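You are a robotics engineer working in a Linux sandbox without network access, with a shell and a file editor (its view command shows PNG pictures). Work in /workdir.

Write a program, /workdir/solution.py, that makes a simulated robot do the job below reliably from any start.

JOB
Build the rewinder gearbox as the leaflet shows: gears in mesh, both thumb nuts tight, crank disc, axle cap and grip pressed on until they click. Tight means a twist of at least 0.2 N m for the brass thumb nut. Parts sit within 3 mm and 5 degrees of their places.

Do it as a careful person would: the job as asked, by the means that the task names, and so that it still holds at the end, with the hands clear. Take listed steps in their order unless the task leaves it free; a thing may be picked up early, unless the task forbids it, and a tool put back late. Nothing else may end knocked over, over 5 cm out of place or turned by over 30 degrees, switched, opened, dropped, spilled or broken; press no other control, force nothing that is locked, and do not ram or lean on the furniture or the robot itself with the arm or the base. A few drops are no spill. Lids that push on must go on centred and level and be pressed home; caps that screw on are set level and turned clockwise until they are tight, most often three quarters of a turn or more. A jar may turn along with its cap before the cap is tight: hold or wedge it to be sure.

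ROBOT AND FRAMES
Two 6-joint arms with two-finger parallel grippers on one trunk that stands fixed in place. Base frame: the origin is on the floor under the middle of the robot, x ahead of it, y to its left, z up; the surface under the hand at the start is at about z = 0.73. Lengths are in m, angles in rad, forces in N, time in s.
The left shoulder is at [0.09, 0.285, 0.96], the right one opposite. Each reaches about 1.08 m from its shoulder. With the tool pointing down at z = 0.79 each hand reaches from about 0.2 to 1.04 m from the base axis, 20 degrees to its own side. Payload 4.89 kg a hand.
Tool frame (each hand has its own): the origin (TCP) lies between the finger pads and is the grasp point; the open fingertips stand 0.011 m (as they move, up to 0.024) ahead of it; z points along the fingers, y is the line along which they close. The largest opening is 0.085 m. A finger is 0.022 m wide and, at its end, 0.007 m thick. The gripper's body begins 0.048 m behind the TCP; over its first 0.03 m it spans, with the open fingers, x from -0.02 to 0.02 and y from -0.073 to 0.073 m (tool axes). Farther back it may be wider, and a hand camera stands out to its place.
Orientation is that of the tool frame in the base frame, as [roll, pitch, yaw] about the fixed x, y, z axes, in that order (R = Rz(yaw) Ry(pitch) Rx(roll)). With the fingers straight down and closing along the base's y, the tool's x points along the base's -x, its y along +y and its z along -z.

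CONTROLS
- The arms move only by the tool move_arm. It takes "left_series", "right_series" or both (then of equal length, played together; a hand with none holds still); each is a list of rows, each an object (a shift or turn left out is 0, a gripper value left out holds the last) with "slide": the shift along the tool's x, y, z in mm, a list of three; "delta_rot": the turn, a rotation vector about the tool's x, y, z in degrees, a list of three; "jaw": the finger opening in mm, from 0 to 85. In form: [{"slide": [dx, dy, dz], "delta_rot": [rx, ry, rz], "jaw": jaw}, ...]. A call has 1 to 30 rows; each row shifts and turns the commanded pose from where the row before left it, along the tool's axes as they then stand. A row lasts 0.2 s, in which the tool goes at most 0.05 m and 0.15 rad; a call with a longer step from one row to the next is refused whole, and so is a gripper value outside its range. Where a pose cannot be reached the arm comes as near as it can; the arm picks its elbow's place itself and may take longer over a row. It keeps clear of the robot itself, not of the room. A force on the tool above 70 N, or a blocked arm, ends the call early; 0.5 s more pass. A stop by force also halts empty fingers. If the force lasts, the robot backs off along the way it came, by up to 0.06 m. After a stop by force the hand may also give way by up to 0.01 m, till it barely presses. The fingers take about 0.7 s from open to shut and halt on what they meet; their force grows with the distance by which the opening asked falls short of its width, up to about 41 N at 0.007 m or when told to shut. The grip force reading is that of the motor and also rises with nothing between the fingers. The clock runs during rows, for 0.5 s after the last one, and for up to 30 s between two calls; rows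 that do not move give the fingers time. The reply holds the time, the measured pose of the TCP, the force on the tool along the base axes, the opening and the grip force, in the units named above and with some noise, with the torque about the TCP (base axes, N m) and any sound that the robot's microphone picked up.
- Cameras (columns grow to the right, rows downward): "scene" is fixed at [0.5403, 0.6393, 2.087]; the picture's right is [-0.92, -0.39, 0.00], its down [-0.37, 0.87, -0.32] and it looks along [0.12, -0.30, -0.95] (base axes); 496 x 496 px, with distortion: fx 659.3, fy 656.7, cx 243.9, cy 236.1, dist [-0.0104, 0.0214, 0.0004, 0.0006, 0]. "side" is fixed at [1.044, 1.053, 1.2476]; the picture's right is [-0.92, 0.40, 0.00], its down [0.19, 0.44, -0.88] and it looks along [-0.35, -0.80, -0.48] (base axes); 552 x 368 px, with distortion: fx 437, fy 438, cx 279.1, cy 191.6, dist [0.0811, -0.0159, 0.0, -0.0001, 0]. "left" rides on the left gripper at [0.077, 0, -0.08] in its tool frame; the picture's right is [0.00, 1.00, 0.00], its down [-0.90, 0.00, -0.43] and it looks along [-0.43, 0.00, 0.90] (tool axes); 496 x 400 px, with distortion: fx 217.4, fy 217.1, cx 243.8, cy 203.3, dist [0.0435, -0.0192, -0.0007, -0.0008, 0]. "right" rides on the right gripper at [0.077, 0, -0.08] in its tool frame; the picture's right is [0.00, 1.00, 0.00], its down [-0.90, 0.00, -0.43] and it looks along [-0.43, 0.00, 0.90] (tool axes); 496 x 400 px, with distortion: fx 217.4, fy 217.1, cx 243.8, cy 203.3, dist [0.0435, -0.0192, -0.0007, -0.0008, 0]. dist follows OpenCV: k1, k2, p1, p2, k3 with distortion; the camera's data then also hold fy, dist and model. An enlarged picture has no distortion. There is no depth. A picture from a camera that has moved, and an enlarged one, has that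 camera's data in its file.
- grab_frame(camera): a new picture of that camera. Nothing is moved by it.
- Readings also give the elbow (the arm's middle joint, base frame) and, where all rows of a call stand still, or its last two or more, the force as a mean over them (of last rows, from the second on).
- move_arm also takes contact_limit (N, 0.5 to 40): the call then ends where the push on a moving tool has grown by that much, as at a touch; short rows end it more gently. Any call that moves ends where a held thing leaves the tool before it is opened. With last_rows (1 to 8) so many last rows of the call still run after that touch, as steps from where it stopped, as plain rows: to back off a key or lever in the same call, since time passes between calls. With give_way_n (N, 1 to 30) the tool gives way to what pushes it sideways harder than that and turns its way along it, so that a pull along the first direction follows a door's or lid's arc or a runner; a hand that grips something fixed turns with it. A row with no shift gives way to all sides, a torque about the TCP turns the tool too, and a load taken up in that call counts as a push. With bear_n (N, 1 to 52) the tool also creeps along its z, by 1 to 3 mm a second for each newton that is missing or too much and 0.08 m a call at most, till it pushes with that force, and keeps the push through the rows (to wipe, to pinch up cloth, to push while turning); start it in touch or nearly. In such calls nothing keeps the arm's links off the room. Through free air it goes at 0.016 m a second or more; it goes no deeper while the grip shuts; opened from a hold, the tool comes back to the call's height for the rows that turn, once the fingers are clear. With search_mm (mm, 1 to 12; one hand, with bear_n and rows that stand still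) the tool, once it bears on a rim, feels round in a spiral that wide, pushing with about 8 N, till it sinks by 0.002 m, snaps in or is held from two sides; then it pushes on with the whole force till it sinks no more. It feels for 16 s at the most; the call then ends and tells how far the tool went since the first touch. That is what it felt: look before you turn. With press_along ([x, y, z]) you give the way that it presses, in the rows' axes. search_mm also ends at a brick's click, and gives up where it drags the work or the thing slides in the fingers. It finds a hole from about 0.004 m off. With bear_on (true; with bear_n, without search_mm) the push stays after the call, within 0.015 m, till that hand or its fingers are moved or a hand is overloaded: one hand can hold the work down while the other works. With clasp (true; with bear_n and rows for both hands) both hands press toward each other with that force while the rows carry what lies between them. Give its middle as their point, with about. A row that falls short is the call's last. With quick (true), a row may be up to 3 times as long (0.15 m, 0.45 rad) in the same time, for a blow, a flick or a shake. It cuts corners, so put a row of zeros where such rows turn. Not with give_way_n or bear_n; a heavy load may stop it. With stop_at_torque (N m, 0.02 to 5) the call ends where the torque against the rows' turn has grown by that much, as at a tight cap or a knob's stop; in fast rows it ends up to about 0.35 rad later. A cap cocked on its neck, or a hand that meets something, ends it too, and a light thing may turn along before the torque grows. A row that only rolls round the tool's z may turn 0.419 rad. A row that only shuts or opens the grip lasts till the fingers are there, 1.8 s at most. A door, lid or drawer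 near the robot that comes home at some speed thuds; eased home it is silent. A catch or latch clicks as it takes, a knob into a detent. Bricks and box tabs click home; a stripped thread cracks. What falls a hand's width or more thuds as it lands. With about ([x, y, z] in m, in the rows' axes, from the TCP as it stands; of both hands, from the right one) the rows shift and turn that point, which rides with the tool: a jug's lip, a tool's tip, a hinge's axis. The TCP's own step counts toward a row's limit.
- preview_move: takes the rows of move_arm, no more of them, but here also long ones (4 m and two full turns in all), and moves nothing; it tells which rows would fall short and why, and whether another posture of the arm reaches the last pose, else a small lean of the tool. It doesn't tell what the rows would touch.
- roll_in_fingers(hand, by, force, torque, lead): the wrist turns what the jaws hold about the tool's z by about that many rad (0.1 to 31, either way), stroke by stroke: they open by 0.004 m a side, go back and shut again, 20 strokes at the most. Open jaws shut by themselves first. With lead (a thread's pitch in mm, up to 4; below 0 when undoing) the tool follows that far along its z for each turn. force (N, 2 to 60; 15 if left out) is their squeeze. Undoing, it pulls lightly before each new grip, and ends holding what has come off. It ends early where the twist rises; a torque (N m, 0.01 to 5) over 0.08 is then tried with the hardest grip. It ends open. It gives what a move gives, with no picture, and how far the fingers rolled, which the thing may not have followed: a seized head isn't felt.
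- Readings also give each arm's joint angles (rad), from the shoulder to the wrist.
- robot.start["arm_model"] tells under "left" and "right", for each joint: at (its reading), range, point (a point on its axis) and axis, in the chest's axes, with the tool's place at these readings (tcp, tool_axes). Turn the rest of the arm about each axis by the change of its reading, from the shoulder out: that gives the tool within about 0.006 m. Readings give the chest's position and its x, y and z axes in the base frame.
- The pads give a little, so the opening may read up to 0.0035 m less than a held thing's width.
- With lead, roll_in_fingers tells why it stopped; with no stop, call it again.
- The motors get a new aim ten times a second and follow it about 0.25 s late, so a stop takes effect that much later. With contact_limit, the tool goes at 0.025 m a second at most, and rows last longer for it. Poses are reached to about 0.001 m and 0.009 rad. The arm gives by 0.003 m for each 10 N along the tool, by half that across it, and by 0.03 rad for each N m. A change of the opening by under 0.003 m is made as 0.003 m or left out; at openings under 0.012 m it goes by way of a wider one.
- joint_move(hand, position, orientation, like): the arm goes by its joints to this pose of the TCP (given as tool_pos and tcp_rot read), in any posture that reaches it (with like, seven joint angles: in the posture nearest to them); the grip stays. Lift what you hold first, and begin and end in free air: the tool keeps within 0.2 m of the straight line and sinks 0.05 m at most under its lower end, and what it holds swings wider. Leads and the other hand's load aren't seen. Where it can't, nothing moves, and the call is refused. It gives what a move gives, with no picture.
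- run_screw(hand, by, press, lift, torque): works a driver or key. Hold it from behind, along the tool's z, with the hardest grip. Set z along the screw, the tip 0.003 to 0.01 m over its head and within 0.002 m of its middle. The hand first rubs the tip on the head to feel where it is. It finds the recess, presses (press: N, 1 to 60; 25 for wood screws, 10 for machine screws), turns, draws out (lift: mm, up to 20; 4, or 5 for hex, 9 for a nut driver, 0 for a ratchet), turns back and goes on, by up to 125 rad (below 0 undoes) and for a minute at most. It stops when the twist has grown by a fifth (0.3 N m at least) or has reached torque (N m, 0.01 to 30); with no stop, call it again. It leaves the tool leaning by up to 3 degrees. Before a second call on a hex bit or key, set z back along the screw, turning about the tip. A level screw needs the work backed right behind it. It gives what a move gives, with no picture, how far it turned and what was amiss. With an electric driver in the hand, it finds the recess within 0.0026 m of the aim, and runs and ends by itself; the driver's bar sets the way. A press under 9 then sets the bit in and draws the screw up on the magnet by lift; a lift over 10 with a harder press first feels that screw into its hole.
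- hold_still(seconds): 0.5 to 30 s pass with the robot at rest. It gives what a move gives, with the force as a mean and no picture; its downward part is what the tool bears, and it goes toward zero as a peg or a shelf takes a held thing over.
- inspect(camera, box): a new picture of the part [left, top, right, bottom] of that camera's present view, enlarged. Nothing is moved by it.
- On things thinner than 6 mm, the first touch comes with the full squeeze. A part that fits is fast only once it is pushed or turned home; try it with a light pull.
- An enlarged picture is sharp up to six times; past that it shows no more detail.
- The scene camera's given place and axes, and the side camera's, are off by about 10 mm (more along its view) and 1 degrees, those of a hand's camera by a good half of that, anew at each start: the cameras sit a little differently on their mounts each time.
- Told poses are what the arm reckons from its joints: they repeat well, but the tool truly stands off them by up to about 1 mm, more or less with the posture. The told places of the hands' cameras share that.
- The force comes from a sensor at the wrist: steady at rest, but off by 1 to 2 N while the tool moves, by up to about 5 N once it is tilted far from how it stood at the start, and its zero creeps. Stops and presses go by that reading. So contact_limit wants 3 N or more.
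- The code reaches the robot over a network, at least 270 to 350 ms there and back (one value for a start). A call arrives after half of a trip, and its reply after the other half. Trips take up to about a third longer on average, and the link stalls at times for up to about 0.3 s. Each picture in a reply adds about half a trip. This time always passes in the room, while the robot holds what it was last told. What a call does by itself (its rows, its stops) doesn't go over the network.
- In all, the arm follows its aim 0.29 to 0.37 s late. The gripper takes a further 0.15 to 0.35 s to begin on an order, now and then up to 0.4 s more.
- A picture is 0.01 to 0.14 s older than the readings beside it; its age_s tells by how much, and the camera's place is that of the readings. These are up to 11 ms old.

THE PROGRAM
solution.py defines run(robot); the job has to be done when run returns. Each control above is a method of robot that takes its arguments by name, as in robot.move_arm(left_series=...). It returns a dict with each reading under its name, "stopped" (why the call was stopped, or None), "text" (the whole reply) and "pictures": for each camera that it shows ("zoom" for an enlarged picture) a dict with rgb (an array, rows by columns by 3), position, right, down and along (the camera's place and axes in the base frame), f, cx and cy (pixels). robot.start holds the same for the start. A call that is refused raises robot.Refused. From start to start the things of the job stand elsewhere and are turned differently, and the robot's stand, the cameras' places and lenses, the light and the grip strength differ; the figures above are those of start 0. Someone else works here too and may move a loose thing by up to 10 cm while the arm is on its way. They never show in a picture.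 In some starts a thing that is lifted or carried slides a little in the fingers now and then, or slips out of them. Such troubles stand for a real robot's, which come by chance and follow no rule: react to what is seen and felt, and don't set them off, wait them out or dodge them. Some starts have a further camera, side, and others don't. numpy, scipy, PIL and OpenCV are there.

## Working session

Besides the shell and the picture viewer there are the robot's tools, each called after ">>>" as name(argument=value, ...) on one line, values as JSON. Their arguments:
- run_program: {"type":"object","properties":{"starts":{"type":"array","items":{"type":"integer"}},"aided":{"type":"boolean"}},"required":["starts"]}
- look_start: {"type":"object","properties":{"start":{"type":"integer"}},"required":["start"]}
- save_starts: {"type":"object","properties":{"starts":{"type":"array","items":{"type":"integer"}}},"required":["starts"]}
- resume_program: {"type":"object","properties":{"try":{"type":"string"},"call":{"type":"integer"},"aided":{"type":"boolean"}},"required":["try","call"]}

Start 0 reads:
clock: 0.0
left_tool_pos: [0.5952, 0.4022, 1.0012]
left_tcp_rot: [3.142, 0.0, 3.142]
left_wrist_force: [0.0, 0.0, 0.0]
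left_moment: [0.0, 0.0, 0.0]
left_width: 0.0853
left_grasp_force: 0.0
left_joint angles: [-0.22, 0.122, 0.0, 1.81, 1.932, 1.571, -0.22]
left_elbow: [0.112, 0.424, 1.3819]
right_tool_pos: [0.5544, -0.0857, 1.0044]
right_tcp_rot: [3.142, 0.0, 3.141]
right_wrist_force: [0.0, 0.0, 0.0]
right_moment: [0.0, 0.0, 0.0]
right_width: 0.0853
right_grasp_force: 0.1
right_joint angles: [0.368, 0.26, 0.0, 1.632, 1.894, 1.571, 0.368]
right_elbow: [0.16, -0.3741, 1.371]
chest position: [-0.0001, 0.0, 0.9598]
chest axes: [[1.0, 0.0, 0.0], [0.0, 1.0, 0.0], [0.0, 0.0, 1.0]]
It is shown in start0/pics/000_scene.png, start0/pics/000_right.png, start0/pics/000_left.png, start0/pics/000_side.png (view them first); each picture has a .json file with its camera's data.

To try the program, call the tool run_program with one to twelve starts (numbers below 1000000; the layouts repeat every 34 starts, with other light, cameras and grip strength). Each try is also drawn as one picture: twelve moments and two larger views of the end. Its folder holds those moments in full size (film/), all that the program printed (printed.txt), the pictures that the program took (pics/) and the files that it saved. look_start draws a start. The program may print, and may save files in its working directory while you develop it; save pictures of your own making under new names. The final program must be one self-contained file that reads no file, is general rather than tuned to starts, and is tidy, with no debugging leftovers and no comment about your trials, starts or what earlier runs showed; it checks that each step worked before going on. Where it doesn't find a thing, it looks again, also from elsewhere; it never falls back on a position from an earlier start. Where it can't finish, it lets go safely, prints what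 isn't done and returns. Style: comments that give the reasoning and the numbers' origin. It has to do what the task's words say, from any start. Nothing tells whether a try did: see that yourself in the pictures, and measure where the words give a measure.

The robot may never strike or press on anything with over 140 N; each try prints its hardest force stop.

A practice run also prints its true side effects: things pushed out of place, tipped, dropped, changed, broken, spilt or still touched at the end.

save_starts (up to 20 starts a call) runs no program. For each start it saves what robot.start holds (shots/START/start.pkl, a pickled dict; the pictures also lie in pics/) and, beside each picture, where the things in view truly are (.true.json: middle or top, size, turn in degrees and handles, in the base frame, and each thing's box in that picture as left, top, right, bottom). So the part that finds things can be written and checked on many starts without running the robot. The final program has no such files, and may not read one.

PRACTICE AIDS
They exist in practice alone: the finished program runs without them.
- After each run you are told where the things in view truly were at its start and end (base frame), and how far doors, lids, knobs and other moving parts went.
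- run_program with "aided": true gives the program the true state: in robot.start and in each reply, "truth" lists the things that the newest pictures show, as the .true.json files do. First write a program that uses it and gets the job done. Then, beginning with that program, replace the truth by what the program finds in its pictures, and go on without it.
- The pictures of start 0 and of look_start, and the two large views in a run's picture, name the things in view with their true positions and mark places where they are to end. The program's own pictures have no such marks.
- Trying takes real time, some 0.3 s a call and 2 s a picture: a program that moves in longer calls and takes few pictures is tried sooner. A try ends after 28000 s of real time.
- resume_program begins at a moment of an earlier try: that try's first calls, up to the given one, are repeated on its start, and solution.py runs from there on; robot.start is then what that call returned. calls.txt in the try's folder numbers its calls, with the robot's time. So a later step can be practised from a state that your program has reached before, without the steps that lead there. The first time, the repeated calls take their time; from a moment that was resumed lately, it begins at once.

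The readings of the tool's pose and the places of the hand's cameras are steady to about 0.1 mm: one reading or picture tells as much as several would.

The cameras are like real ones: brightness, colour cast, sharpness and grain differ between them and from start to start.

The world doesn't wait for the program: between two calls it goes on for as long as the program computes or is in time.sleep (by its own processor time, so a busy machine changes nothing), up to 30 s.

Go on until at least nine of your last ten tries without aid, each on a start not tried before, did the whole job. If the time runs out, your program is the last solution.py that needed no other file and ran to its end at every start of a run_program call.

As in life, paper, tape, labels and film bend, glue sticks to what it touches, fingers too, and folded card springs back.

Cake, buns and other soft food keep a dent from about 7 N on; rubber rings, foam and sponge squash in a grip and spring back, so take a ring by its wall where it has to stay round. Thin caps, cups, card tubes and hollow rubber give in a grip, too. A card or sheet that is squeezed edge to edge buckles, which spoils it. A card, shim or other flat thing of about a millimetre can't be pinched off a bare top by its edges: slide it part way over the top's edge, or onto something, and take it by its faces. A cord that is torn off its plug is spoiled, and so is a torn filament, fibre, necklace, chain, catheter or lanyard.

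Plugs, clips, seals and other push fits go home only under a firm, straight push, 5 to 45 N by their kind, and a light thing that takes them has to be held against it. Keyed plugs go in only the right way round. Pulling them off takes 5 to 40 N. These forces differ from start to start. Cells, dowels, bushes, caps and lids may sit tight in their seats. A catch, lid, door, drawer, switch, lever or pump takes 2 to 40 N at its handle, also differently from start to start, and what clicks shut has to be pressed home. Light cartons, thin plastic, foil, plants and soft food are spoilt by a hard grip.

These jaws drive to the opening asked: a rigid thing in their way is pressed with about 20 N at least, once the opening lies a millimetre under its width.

```bash
cd /workdir; ls -laR . | head -60; for f in start0/pics/*.json; do echo $f; cat $f; echo; done; nproc; free -g; python3 --version
```

```text
.:
total 16
drwxr-xr-x  4 agent agent 4096 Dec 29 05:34 .
drwxr-xr-x 22 root  root  4096 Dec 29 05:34 ..
drwxr-xr-x  2 agent agent 4096 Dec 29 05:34 pics
drwxr-xr-x  3 agent agent 4096 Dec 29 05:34 start0

./pics:
total 8
drwxr-xr-x 2 agent agent 4096 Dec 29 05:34 .
drwxr-xr-x 4 agent agent 4096 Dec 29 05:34 ..

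./start0:
total 12
drwxr-xr-x 3 agent agent 4096 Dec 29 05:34 .
drwxr-xr-x 4 agent agent 4096 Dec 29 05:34 ..
drwxr-xr-x 2 agent agent 4096 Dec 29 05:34 pics

./start0/pics:
total 1372
drwxr-xr-x 2 agent agent   4096 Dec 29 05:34 .
drwxr-xr-x 3 agent agent   4096 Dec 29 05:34 ..
-rw-r--r-- 1 agent agent    273 Jan  1  1970 000_left.json
-rw-r--r-- 1 agent agent 297333 Jan  1  1970 000_left.png
-rw-r--r-- 1 agent agent    275 Jan  1  1970 000_right.json
-rw-r--r-- 1 agent agent 322973 Jan  1  1970 000_right.png
-rw-r--r-- 1 agent agent    274 Jan  1  1970 000_scene.json
-rw-r--r-- 1 agent agent 407475 Jan  1  1970 000_scene.png
-rw-r--r-- 1 agent agent    271 Jan  1  1970 000_side.json
-rw-r--r-- 1 agent agent 344200 Jan  1  1970 000_side.png
start0/pics/000_left.json
{"position": [0.5182, 0.402, 1.0807], "right": [-0.0009, 1.0, 0.0015], "down": [0.9025, 0.0001, 0.4307], "along": [0.4307, 0.0018, -0.9025], "f": 217.4, "cx": 243.8, "cy": 203.3, "fy": 217.1, "dist": [0.0435, -0.0192, -0.0007, -0.0008, 0], "model": "radial", "age_s": 0.12}
start0/pics/000_right.json
{"position": [0.4765, -0.0853, 1.085], "right": [-0.0006, 1.0, 0.0021], "down": [0.9026, -0.0004, 0.4305], "along": [0.4305, 0.0022, -0.9026], "f": 217.4, "cx": 243.8, "cy": 203.3, "fy": 217.1, "dist": [0.0435, -0.0192, -0.0007, -0.0008, 0], "model": "radial", "age_s": 0.11}
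start0/pics/000_scene.json
{"position": [0.5403, 0.6393, 2.087], "right": [-0.9222, -0.3866, 0.0], "down": [-0.366, 0.8731, -0.3221], "along": [0.1245, -0.297, -0.9467], "f": 659.3, "cx": 243.9, "cy": 236.1, "fy": 656.7, "dist": [-0.0104, 0.0214, 0.0004, 0.0006, 0], "model": "radial", "age_s": 0.116}
start0/pics/000_side.json
{"position": [1.044, 1.053, 1.2476], "right": [-0.9178, 0.3971, 0.0], "down": [0.192, 0.4437, -0.8754], "along": [-0.3476, -0.8034, -0.4835], "f": 437.0, "cx": 279.1, "cy": 191.6, "fy": 438.0, "dist": [0.0811, -0.0159, 0.0, -0.0001, 0], "model": "radial", "age_s": 0.124}
2
               total        used        free      shared  buff/cache   available
Mem:               3           0           3           0           0           3
Swap:              0           0           0
Python 3.13.15
```

View /workdir/start0/pics/000_scene.png

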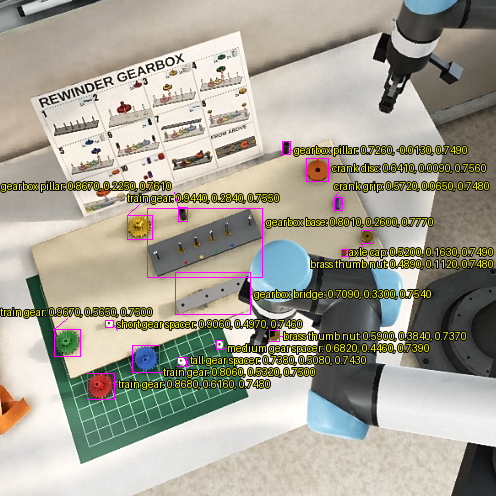

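View /workdir/start0/pics/000_right.png

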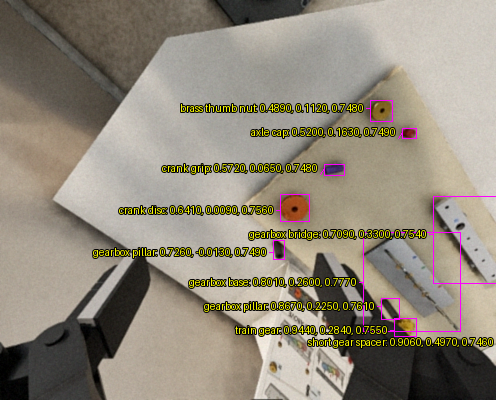

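View /workdir/start0/pics/000_left.png

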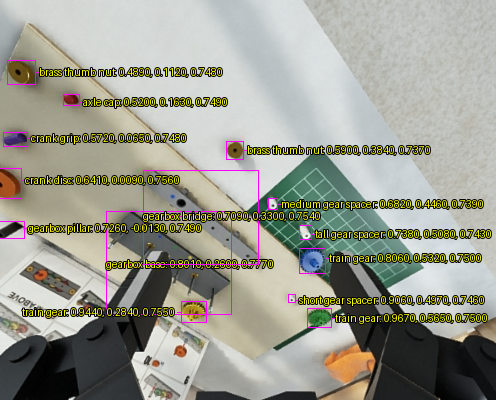

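View /workdir/start0/pics/000_side.png

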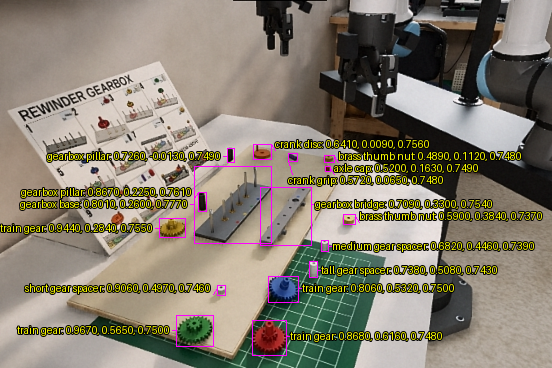

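>>> save_starts(starts=[0,1,2,3,4,5,6,7,8,9,10,11,12,13,14,15,16,17,18,19])

```text
shots/0: start.pkl, pics/000_scene.true.json, pics/000_right.true.json, pics/000_left.true.json, pics/000_side.true.json
shots/1: start.pkl, pics/000_scene.true.json, pics/000_right.true.json, pics/000_left.true.json, pics/000_side.true.json
shots/2: start.pkl, pics/000_scene.true.json, pics/000_right.true.json, pics/000_left.true.json, pics/000_side.true.json
shots/3: start.pkl, pics/000_scene.true.json, pics/000_right.true.json, pics/000_left.true.json, pics/000_side.true.json
shots/4: start.pkl, pics/000_scene.true.json, pics/000_right.true.json, pics/000_left.true.json, pics/000_side.true.json
shots/5: start.pkl, pics/000_scene.true.json, pics/000_right.true.json, pics/000_left.true.json, pics/000_side.true.json
shots/6: start.pkl, pics/000_scene.true.json, pics/000_right.true.json, pics/000_left.true.json, pics/000_side.true.json
shots/7: start.pkl, pics/000_scene.true.json, pics/000_right.true.json, pics/000_left.true.json, pics/000_side.true.json
shots/8: start.pkl, pics/000_scene.true.json, pics/000_right.true.json, pics/000_left.true.json, pics/000_side.true.json
shots/9: start.pkl, pics/000_scene.true.json, pics/000_right.true.json, pics/000_left.true.json, pics/000_side.true.json
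shots/10: start.pkl, pics/000_scene.true.json, pics/000_right.true.json, pics/000_left.true.json, pics/000_side.true.json
shots/11: start.pkl, pics/000_scene.true.json, pics/000_right.true.json, pics/000_left.true.json, pics/000_side.true.json
shots/12: start.pkl, pics/000_scene.true.json, pics/000_right.true.json, pics/000_left.true.json, pics/000_side.true.json
shots/13: start.pkl, pics/000_scene.true.json, pics/000_right.true.json, pics/000_left.true.json, pics/000_side.true.json
shots/14: start.pkl, pics/000_scene.true.json, pics/000_right.true.json, pics/000_left.true.json, pics/000_side.true.json
shots/15: start.pkl, pics/000_scene.true.json, pics/000_right.true.json, pics/000_left.true.json, pics/000_side.true.json
shots/16: start.pkl, pics/000_scene.true.json, pics/000_right.true.json, pics/000_left.true.json, pics/000_side.true.json
shots/17: start.pkl, pics/000_scene.true.json, pics/000_right.true.json, pics/000_left.true.json, pics/000_side.true.json
shots/18: start.pkl, pics/000_scene.true.json, pics/000_right.true.json, pics/000_left.true.json, pics/000_side.true.json
shots/19: start.pkl, pics/000_scene.true.json, pics/000_right.true.json, pics/000_left.true.json, pics/000_side.true.json
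```

>>> save_starts(starts=[20,21,22,23,24,25,26,27,28,29,30,31,32,33])

```text
shots/20: start.pkl, pics/000_scene.true.json, pics/000_right.true.json, pics/000_left.true.json, pics/000_side.true.json
shots/21: start.pkl, pics/000_scene.true.json, pics/000_right.true.json, pics/000_left.true.json, pics/000_side.true.json
shots/22: start.pkl, pics/000_scene.true.json, pics/000_right.true.json, pics/000_left.true.json, pics/000_side.true.json
shots/23: start.pkl, pics/000_scene.true.json, pics/000_right.true.json, pics/000_left.true.json, pics/000_side.true.json
shots/24: start.pkl, pics/000_scene.true.json, pics/000_right.true.json, pics/000_left.true.json, pics/000_side.true.json
shots/25: start.pkl, pics/000_scene.true.json, pics/000_right.true.json, pics/000_left.true.json, pics/000_side.true.json
shots/26: start.pkl, pics/000_scene.true.json, pics/000_right.true.json, pics/000_left.true.json, pics/000_side.true.json
shots/27: start.pkl, pics/000_scene.true.json, pics/000_right.true.json, pics/000_left.true.json, pics/000_side.true.json
shots/28: start.pkl, pics/000_scene.true.json, pics/000_right.true.json, pics/000_left.true.json, pics/000_side.true.json
shots/29: start.pkl, pics/000_scene.true.json, pics/000_right.true.json, pics/000_left.true.json, pics/000_side.true.json
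shots/30: start.pkl, pics/000_scene.true.json, pics/000_right.true.json, pics/000_left.true.json, pics/000_side.true.json
shots/31: start.pkl, pics/000_scene.true.json, pics/000_right.true.json, pics/000_left.true.json, pics/000_side.true.json
shots/32: start.pkl, pics/000_scene.true.json, pics/000_right.true.json, pics/000_left.true.json, pics/000_side.true.json
shots/33: start.pkl, pics/000_scene.true.json, pics/000_right.true.json, pics/000_left.true.json, pics/000_side.true.json
```

```bash
cd /workdir; ls -la shots/0 shots/0/pics; cat shots/0/pics/000_scene.true.json; python3 -c "
import pickle
d=pickle.load(open('shots/0/start.pkl','rb'))
for k,v in d.items():
    if k=='pictures':
        for c,p in v.items(): print(c,{a:(b.shape if hasattr(b,'shape') else b) for a,b in p.items()})
    else: print(k,repr(v))
"; pip list 2>/dev/null
```

```text
shots/0:
total 2496
drwxr-xr-x  3 agent agent    4096 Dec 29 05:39 .
drwxr-xr-x 36 agent agent    4096 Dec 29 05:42 ..
drwxr-xr-x  2 agent agent    4096 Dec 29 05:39 pics
-rw-r--r--  1 agent agent 2543292 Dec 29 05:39 start.pkl

shots/0/pics:
total 1332
drwxr-xr-x 2 agent agent   4096 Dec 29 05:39 .
drwxr-xr-x 3 agent agent   4096 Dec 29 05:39 ..
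-rw-r--r-- 1 agent agent    273 Jan  1  1970 000_left.json
-rw-r--r-- 1 agent agent 278358 Jan  1  1970 000_left.png
-rw-r--r-- 1 agent agent   2733 Jan  1  1970 000_left.true.json
-rw-r--r-- 1 agent agent    275 Jan  1  1970 000_right.json
-rw-r--r-- 1 agent agent 321386 Jan  1  1970 000_right.png
-rw-r--r-- 1 agent agent   2631 Jan  1  1970 000_right.true.json
-rw-r--r-- 1 agent agent    274 Jan  1  1970 000_scene.json
-rw-r--r-- 1 agent agent 391802 Jan  1  1970 000_scene.png
-rw-r--r-- 1 agent agent   2802 Jan  1  1970 000_scene.true.json
-rw-r--r-- 1 agent agent    271 Jan  1  1970 000_side.json
-rw-r--r-- 1 agent agent 326933 Jan  1  1970 000_side.png
-rw-r--r-- 1 agent agent   2805 Jan  1  1970 000_side.true.json
{"time_s": 0.0, "things": [{"name": "gearbox base", "centre": [0.801, 0.26, 0.777], "size": [0.236, 0.07, 0.07], "yaw": -135.0, "tilt": 0, "foot_top_z": [0.742, 0.812], "box": [147, 208, 262, 277]}, {"name": "train gear", "centre": [0.868, 0.616, 0.748], "size": [0.051, 0.051, 0.036], "yaw": 15.0, "tilt": 0, "foot_top_z": [0.73, 0.766], "box": [87, 373, 114, 399]}, {"name": "short gear spacer", "centre": [0.906, 0.497, 0.746], "size": [0.014, 0.014, 0.009], "yaw": 178.0, "tilt": 0, "foot_top_z": [0.742, 0.751], "box": [105, 320, 113, 327]}, {"name": "train gear", "centre": [0.944, 0.284, 0.755], "size": [0.051, 0.051, 0.027], "yaw": 76.0, "tilt": 0, "foot_top_z": [0.742, 0.769], "box": [127, 215, 152, 239]}, {"name": "medium gear spacer", "centre": [0.682, 0.446, 0.739], "size": [0.014, 0.014, 0.018], "yaw": 109.0, "tilt": 0, "foot_top_z": [0.73, 0.748], "box": [216, 340, 223, 349]}, {"name": "train gear", "centre": [0.967, 0.565, 0.75], "size": [0.051, 0.051, 0.017], "yaw": 115.0, "tilt": 0, "foot_top_z": [0.742, 0.759], "box": [54, 329, 80, 356]}, {"name":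 "tall gear spacer", "centre": [0.738, 0.508, 0.743], "size": [0.014, 0.014, 0.027], "yaw": -7.0, "tilt": 0, "foot_top_z": [0.73, 0.757], "box": [177, 357, 186, 366]}, {"name": "train gear", "centre": [0.806, 0.532, 0.75], "size": [0.051, 0.051, 0.027], "yaw": 125.0, "tilt": 17, "foot_top_z": [0.729, 0.772], "box": [132, 345, 159, 372]}, {"name": "gearbox pillar", "centre": [0.867, 0.225, 0.761], "size": [0.016, 0.016, 0.038], "yaw": 96.0, "tilt": 0, "foot_top_z": [0.742, 0.78], "box": [178, 207, 187, 221]}, {"name": "gearbox pillar", "centre": [0.726, -0.013, 0.749], "size": [0.016, 0.016, 0.038], "yaw": 159.0, "tilt": 0, "foot_top_z": [0.73, 0.768], "box": [282, 141, 290, 154]}, {"name": "gearbox bridge", "centre": [0.709, 0.33, 0.754], "size": [0.232, 0.028, 0.006], "yaw": -135.0, "tilt": 0, "foot_top_z": [0.751, 0.757], "box": [175, 272, 250, 314]}, {"name": "brass thumb nut", "centre": [0.59, 0.384, 0.737], "size": [0.025, 0.025, 0.013], "yaw": -44.0, "tilt": 0, "foot_top_z": [0.73, 0.743], "box": [269, 330, 279, 341]}, {"name": "brass thumb nut", "centre": [0.489, 0.112, 0.748], "size": [0.025, 0.025, 0.013], "yaw": 8.0, "tilt": 0, "foot_top_z": [0.742, 0.755], "box": [361, 230, 373, 243]}, {"name": "crank disc", "centre": [0.641, 0.009, 0.756], "size": [0.048, 0.048, 0.028], "yaw": -64.0, "tilt": 0, "foot_top_z": [0.742, 0.77], "box": [306, 158, 328, 181]}, {"name": "axle cap", "centre": [0.52, 0.163, 0.749], "size": [0.013, 0.013, 0.013], "yaw": 117.0, "tilt": 0, "foot_top_z": [0.742, 0.755], "box": [341, 249, 348, 256]}, {"name": "crank grip", "centre": [0.572, 0.065, 0.748], "size": [0.013, 0.013, 0.027], "yaw": 13.0, "tilt": 90, "foot_top_z": [0.741, 0.756], "box": [334, 197, 342, 210]}]}stopped None
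text 'clock: 0.0\nleft_tool_pos: [0.5952, 0.4022, 1.0012]\nleft_tcp_rot: [3.142, 0.0, 3.142]\nleft_wrist_force: [0.0, 0.0, 0.0]\nleft_moment: [0.0, 0.0, 0.0]\nleft_width: 0.0853\nleft_grasp_force: 0.0\nleft_joint angles: [-0.22, 0.122, 0.0, 1.81, 1.932, 1.571, -0.22]\nleft_elbow: [0.112, 0.424, 1.3819]\nright_tool_pos: [0.5544, -0.0857, 1.0044]\nright_tcp_rot: [3.142, 0.0, 3.141]\nright_wrist_force: [0.0, 0.0, 0.0]\nright_moment: [0.0, 0.0, 0.0]\nright_width: 0.0853\nright_grasp_force: 0.1\nright_joint angles: [0.368, 0.26, 0.0, 1.632, 1.894, 1.571, 0.368]\nright_elbow: [0.16, -0.3741, 1.371]\nchest position: [-0.0001, 0.0, 0.9598]\nchest axes: [[1.0, 0.0, 0.0], [0.0, 1.0, 0.0], [0.0, 0.0, 1.0]]'
clock 0.0
left_tool_pos [0.5952, 0.4022, 1.0012]
left_tcp_rot [3.142, 0.0, 3.142]
left_wrist_force [0.0, 0.0, 0.0]
left_moment [0.0, 0.0, 0.0]
left_width 0.0853
left_grasp_force 0.0
left_joint angles [-0.22, 0.122, 0.0, 1.81, 1.932, 1.571, -0.22]
left_elbow [0.112, 0.424, 1.3819]
right_tool_pos [0.5544, -0.0857, 1.0044]
right_tcp_rot [3.142, 0.0, 3.141]
right_wrist_force [0.0, 0.0, 0.0]
right_moment [0.0, 0.0, 0.0]
right_width 0.0853
right_grasp_force 0.1
right_joint angles [0.368, 0.26, 0.0, 1.632, 1.894, 1.571, 0.368]
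right_elbow [0.16, -0.3741, 1.371]
chest position [-0.0001, 0.0, 0.9598]
chest axes [[1.0, 0.0, 0.0], [0.0, 1.0, 0.0], [0.0, 0.0, 1.0]]
scene {'position': (3,), 'right': (3,), 'down': (3,), 'along': (3,), 'f': 659.3, 'cx': 243.9, 'cy': 236.1, 'fy': 656.7, 'dist': (5,), 'model': 'radial', 'age_s': 0.116, 'rgb': (496, 496, 3)}
right {'position': (3,), 'right': (3,), 'down': (3,), 'along': (3,), 'f': 217.4, 'cx': 243.8, 'cy': 203.3, 'fy': 217.1, 'dist': (5,), 'model': 'radial', 'age_s': 0.11, 'rgb': (400, 496, 3)}
left {'position': (3,), 'right': (3,), 'down': (3,), 'along': (3,), 'f': 217.4, 'cx': 243.8, 'cy': 203.3, 'fy': 217.1, 'dist': (5,), 'model': 'radial', 'age_s': 0.12, 'rgb': (400, 496, 3)}
side {'position': (3,), 'right': (3,), 'down': (3,), 'along': (3,), 'f': 437.0, 'cx': 279.1, 'cy': 191.6, 'fy': 438.0, 'dist': (5,), 'model': 'radial', 'age_s': 0.124, 'rgb': (368, 552, 3)}
arm_model {'left': {'at': [-0.21974, 0.12235, 0.0, 1.80991, 1.93243, 1.57062, -0.21939], 'range': [[-2.96706, 2.96706], [-1.65806, 1.95477], [0.0, 0.0], [0.03491, 2.86234], [-1.15192, 4.76475], [-2.96706, 2.96706], [-3.05433, 3.05433]], 'point': [[0.06, 0.42, 0.0], [0.0901, 0.2853, 0.0], [0.0901, 0.2853, 0.0], [0.1122, 0.4245, 0.4218], [0.47, 0.5044, 0.2832], [0.4977, 0.3804, 0.2832], [0.5953, 0.4022, 0.1832]], 'axis': [[0.0, 0.0, -1.0], [-0.2179, 0.976, 0.0], [0.0, 0.0, 0.0], [-0.2179, 0.976, 0.0], [0.2179, -0.976, 0.0], [0.976, 0.2179, 0.0002], [-0.0002, 0.0001, 1.0]], 'slides': [False, False, False, False, False, False, False], 'tcp': [0.5954, 0.4022, 0.0411], 'tool_axes': [[-1.0, -0.0002, -0.0002], [-0.0002, 1.0, -0.0001], [0.0002, -0.0001, -1.0]]}, 'right': {'at': [0.36774, 0.26093, 0.0, 1.63223, 1.89281, 1.57027, 0.36757], 'range': [[-2.96706, 2.96706], [-1.65806, 1.95477], [0.0, 0.0],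 [0.03491, 2.86234], [-1.15192, 4.76475], [-2.96706, 2.96706], [-3.05433, 3.05433]], 'point': [[0.06, -0.42, 0.0], [0.0104, -0.2912, 0.0], [0.0104, -0.2912, 0.0], [0.1598, -0.374, 0.4106], [0.5067, -0.2403, 0.2865], [0.4611, -0.1218, 0.2865], [0.5543, -0.0858, 0.1864]], 'axis': [[0.0, 0.0, 1.0], [-0.3596, 0.9331, 0.0], [0.0, 0.0, 0.0], [-0.3596, 0.9331, 0.0], [0.3596, -0.9331, 0.0], [-0.9331, -0.3596, 0.0002], [-0.0004, 0.0004, -1.0]], 'slides': [False, False, False, False, False, False, False], 'tcp': [0.5543, -0.0858, 0.0444], 'tool_axes': [[-1.0, -0.0002, 0.0004], [-0.0002, 1.0, 0.0004], [-0.0004, 0.0004, -1.0]]}}
```

```bash
cd /workdir; python3 -c "
import importlib
for m in ['numpy','scipy','PIL','cv2','matplotlib','sklearn','torch','numba','skimage','mujoco']:
    try:
        print(m, importlib.import_module(m).__version__)
    except Exception as e: print(m,'NO')
"; which gcc g++ cc; mkdir -p w; cat > w/mont.py <<'E'
import sys, cv2, numpy as np
def mont(files, cols, scale=1.0, out='/workdir/w/m.png', labels=None):
    ims=[cv2.imread(f) if isinstance(f,str) else f for f in files]
    ims=[cv2.resize(i,None,fx=scale,fy=scale,interpolation=cv2.INTER_AREA if scale<1 else cv2.INTER_CUBIC) if scale!=1 else i.copy() for i in ims]
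    h=max(i.shape[0] for i in ims); w=max(i.shape[1] for i in ims)
    rows=(len(ims)+cols-1)//cols
    M=np.zeros((rows*h,cols*w,3),np.uint8)
    for k,i in enumerate(ims):
        if labels: 
            cv2.putText(i,str(labels[k]),(3,14),0,0.5,(0,0,0),3); cv2.putText(i,str(labels[k]),(3,14),0,0.5,(0,255,255),1)
        M[k//cols*h:k//cols*h+i.shape[0],k%cols*w:k%cols*w+i.shape[1]]=i
    cv2.imwrite(out,M)
if __name__=='__main__':
    mont(sys.argv[4:],int(sys.argv[2]),float(sys.argv[3]),sys.argv[1],[f.split('/')[-1][:-4] for f in sys.argv[4:]])
E
python3 -c "
import sys; sys.path.insert(0,'w')
from mont import mont
for k in range(3):
    r=list(range(k*12,min(34,k*12+12)))
    mont([f'shots/{i}/pics/000_scene.png' for i in r],4,1.0,f'w/scenes{k}.png',r)
"
```

```text
numpy 2.3.5
scipy 1.16.1
PIL 12.3.0
cv2 4.12.0
matplotlib NO
sklearn NO
torch NO
numba NO
skimage NO
mujoco 3.10.0which: no gcc in (/usr/local/sbin:/usr/local/bin:/usr/sbin:/usr/bin:/sbin:/bin)
which: no g++ in (/usr/local/sbin:/usr/local/bin:/usr/sbin:/usr/bin:/sbin:/bin)
which: no cc in (/usr/local/sbin:/usr/local/bin:/usr/sbin:/usr/bin:/sbin:/bin)
```

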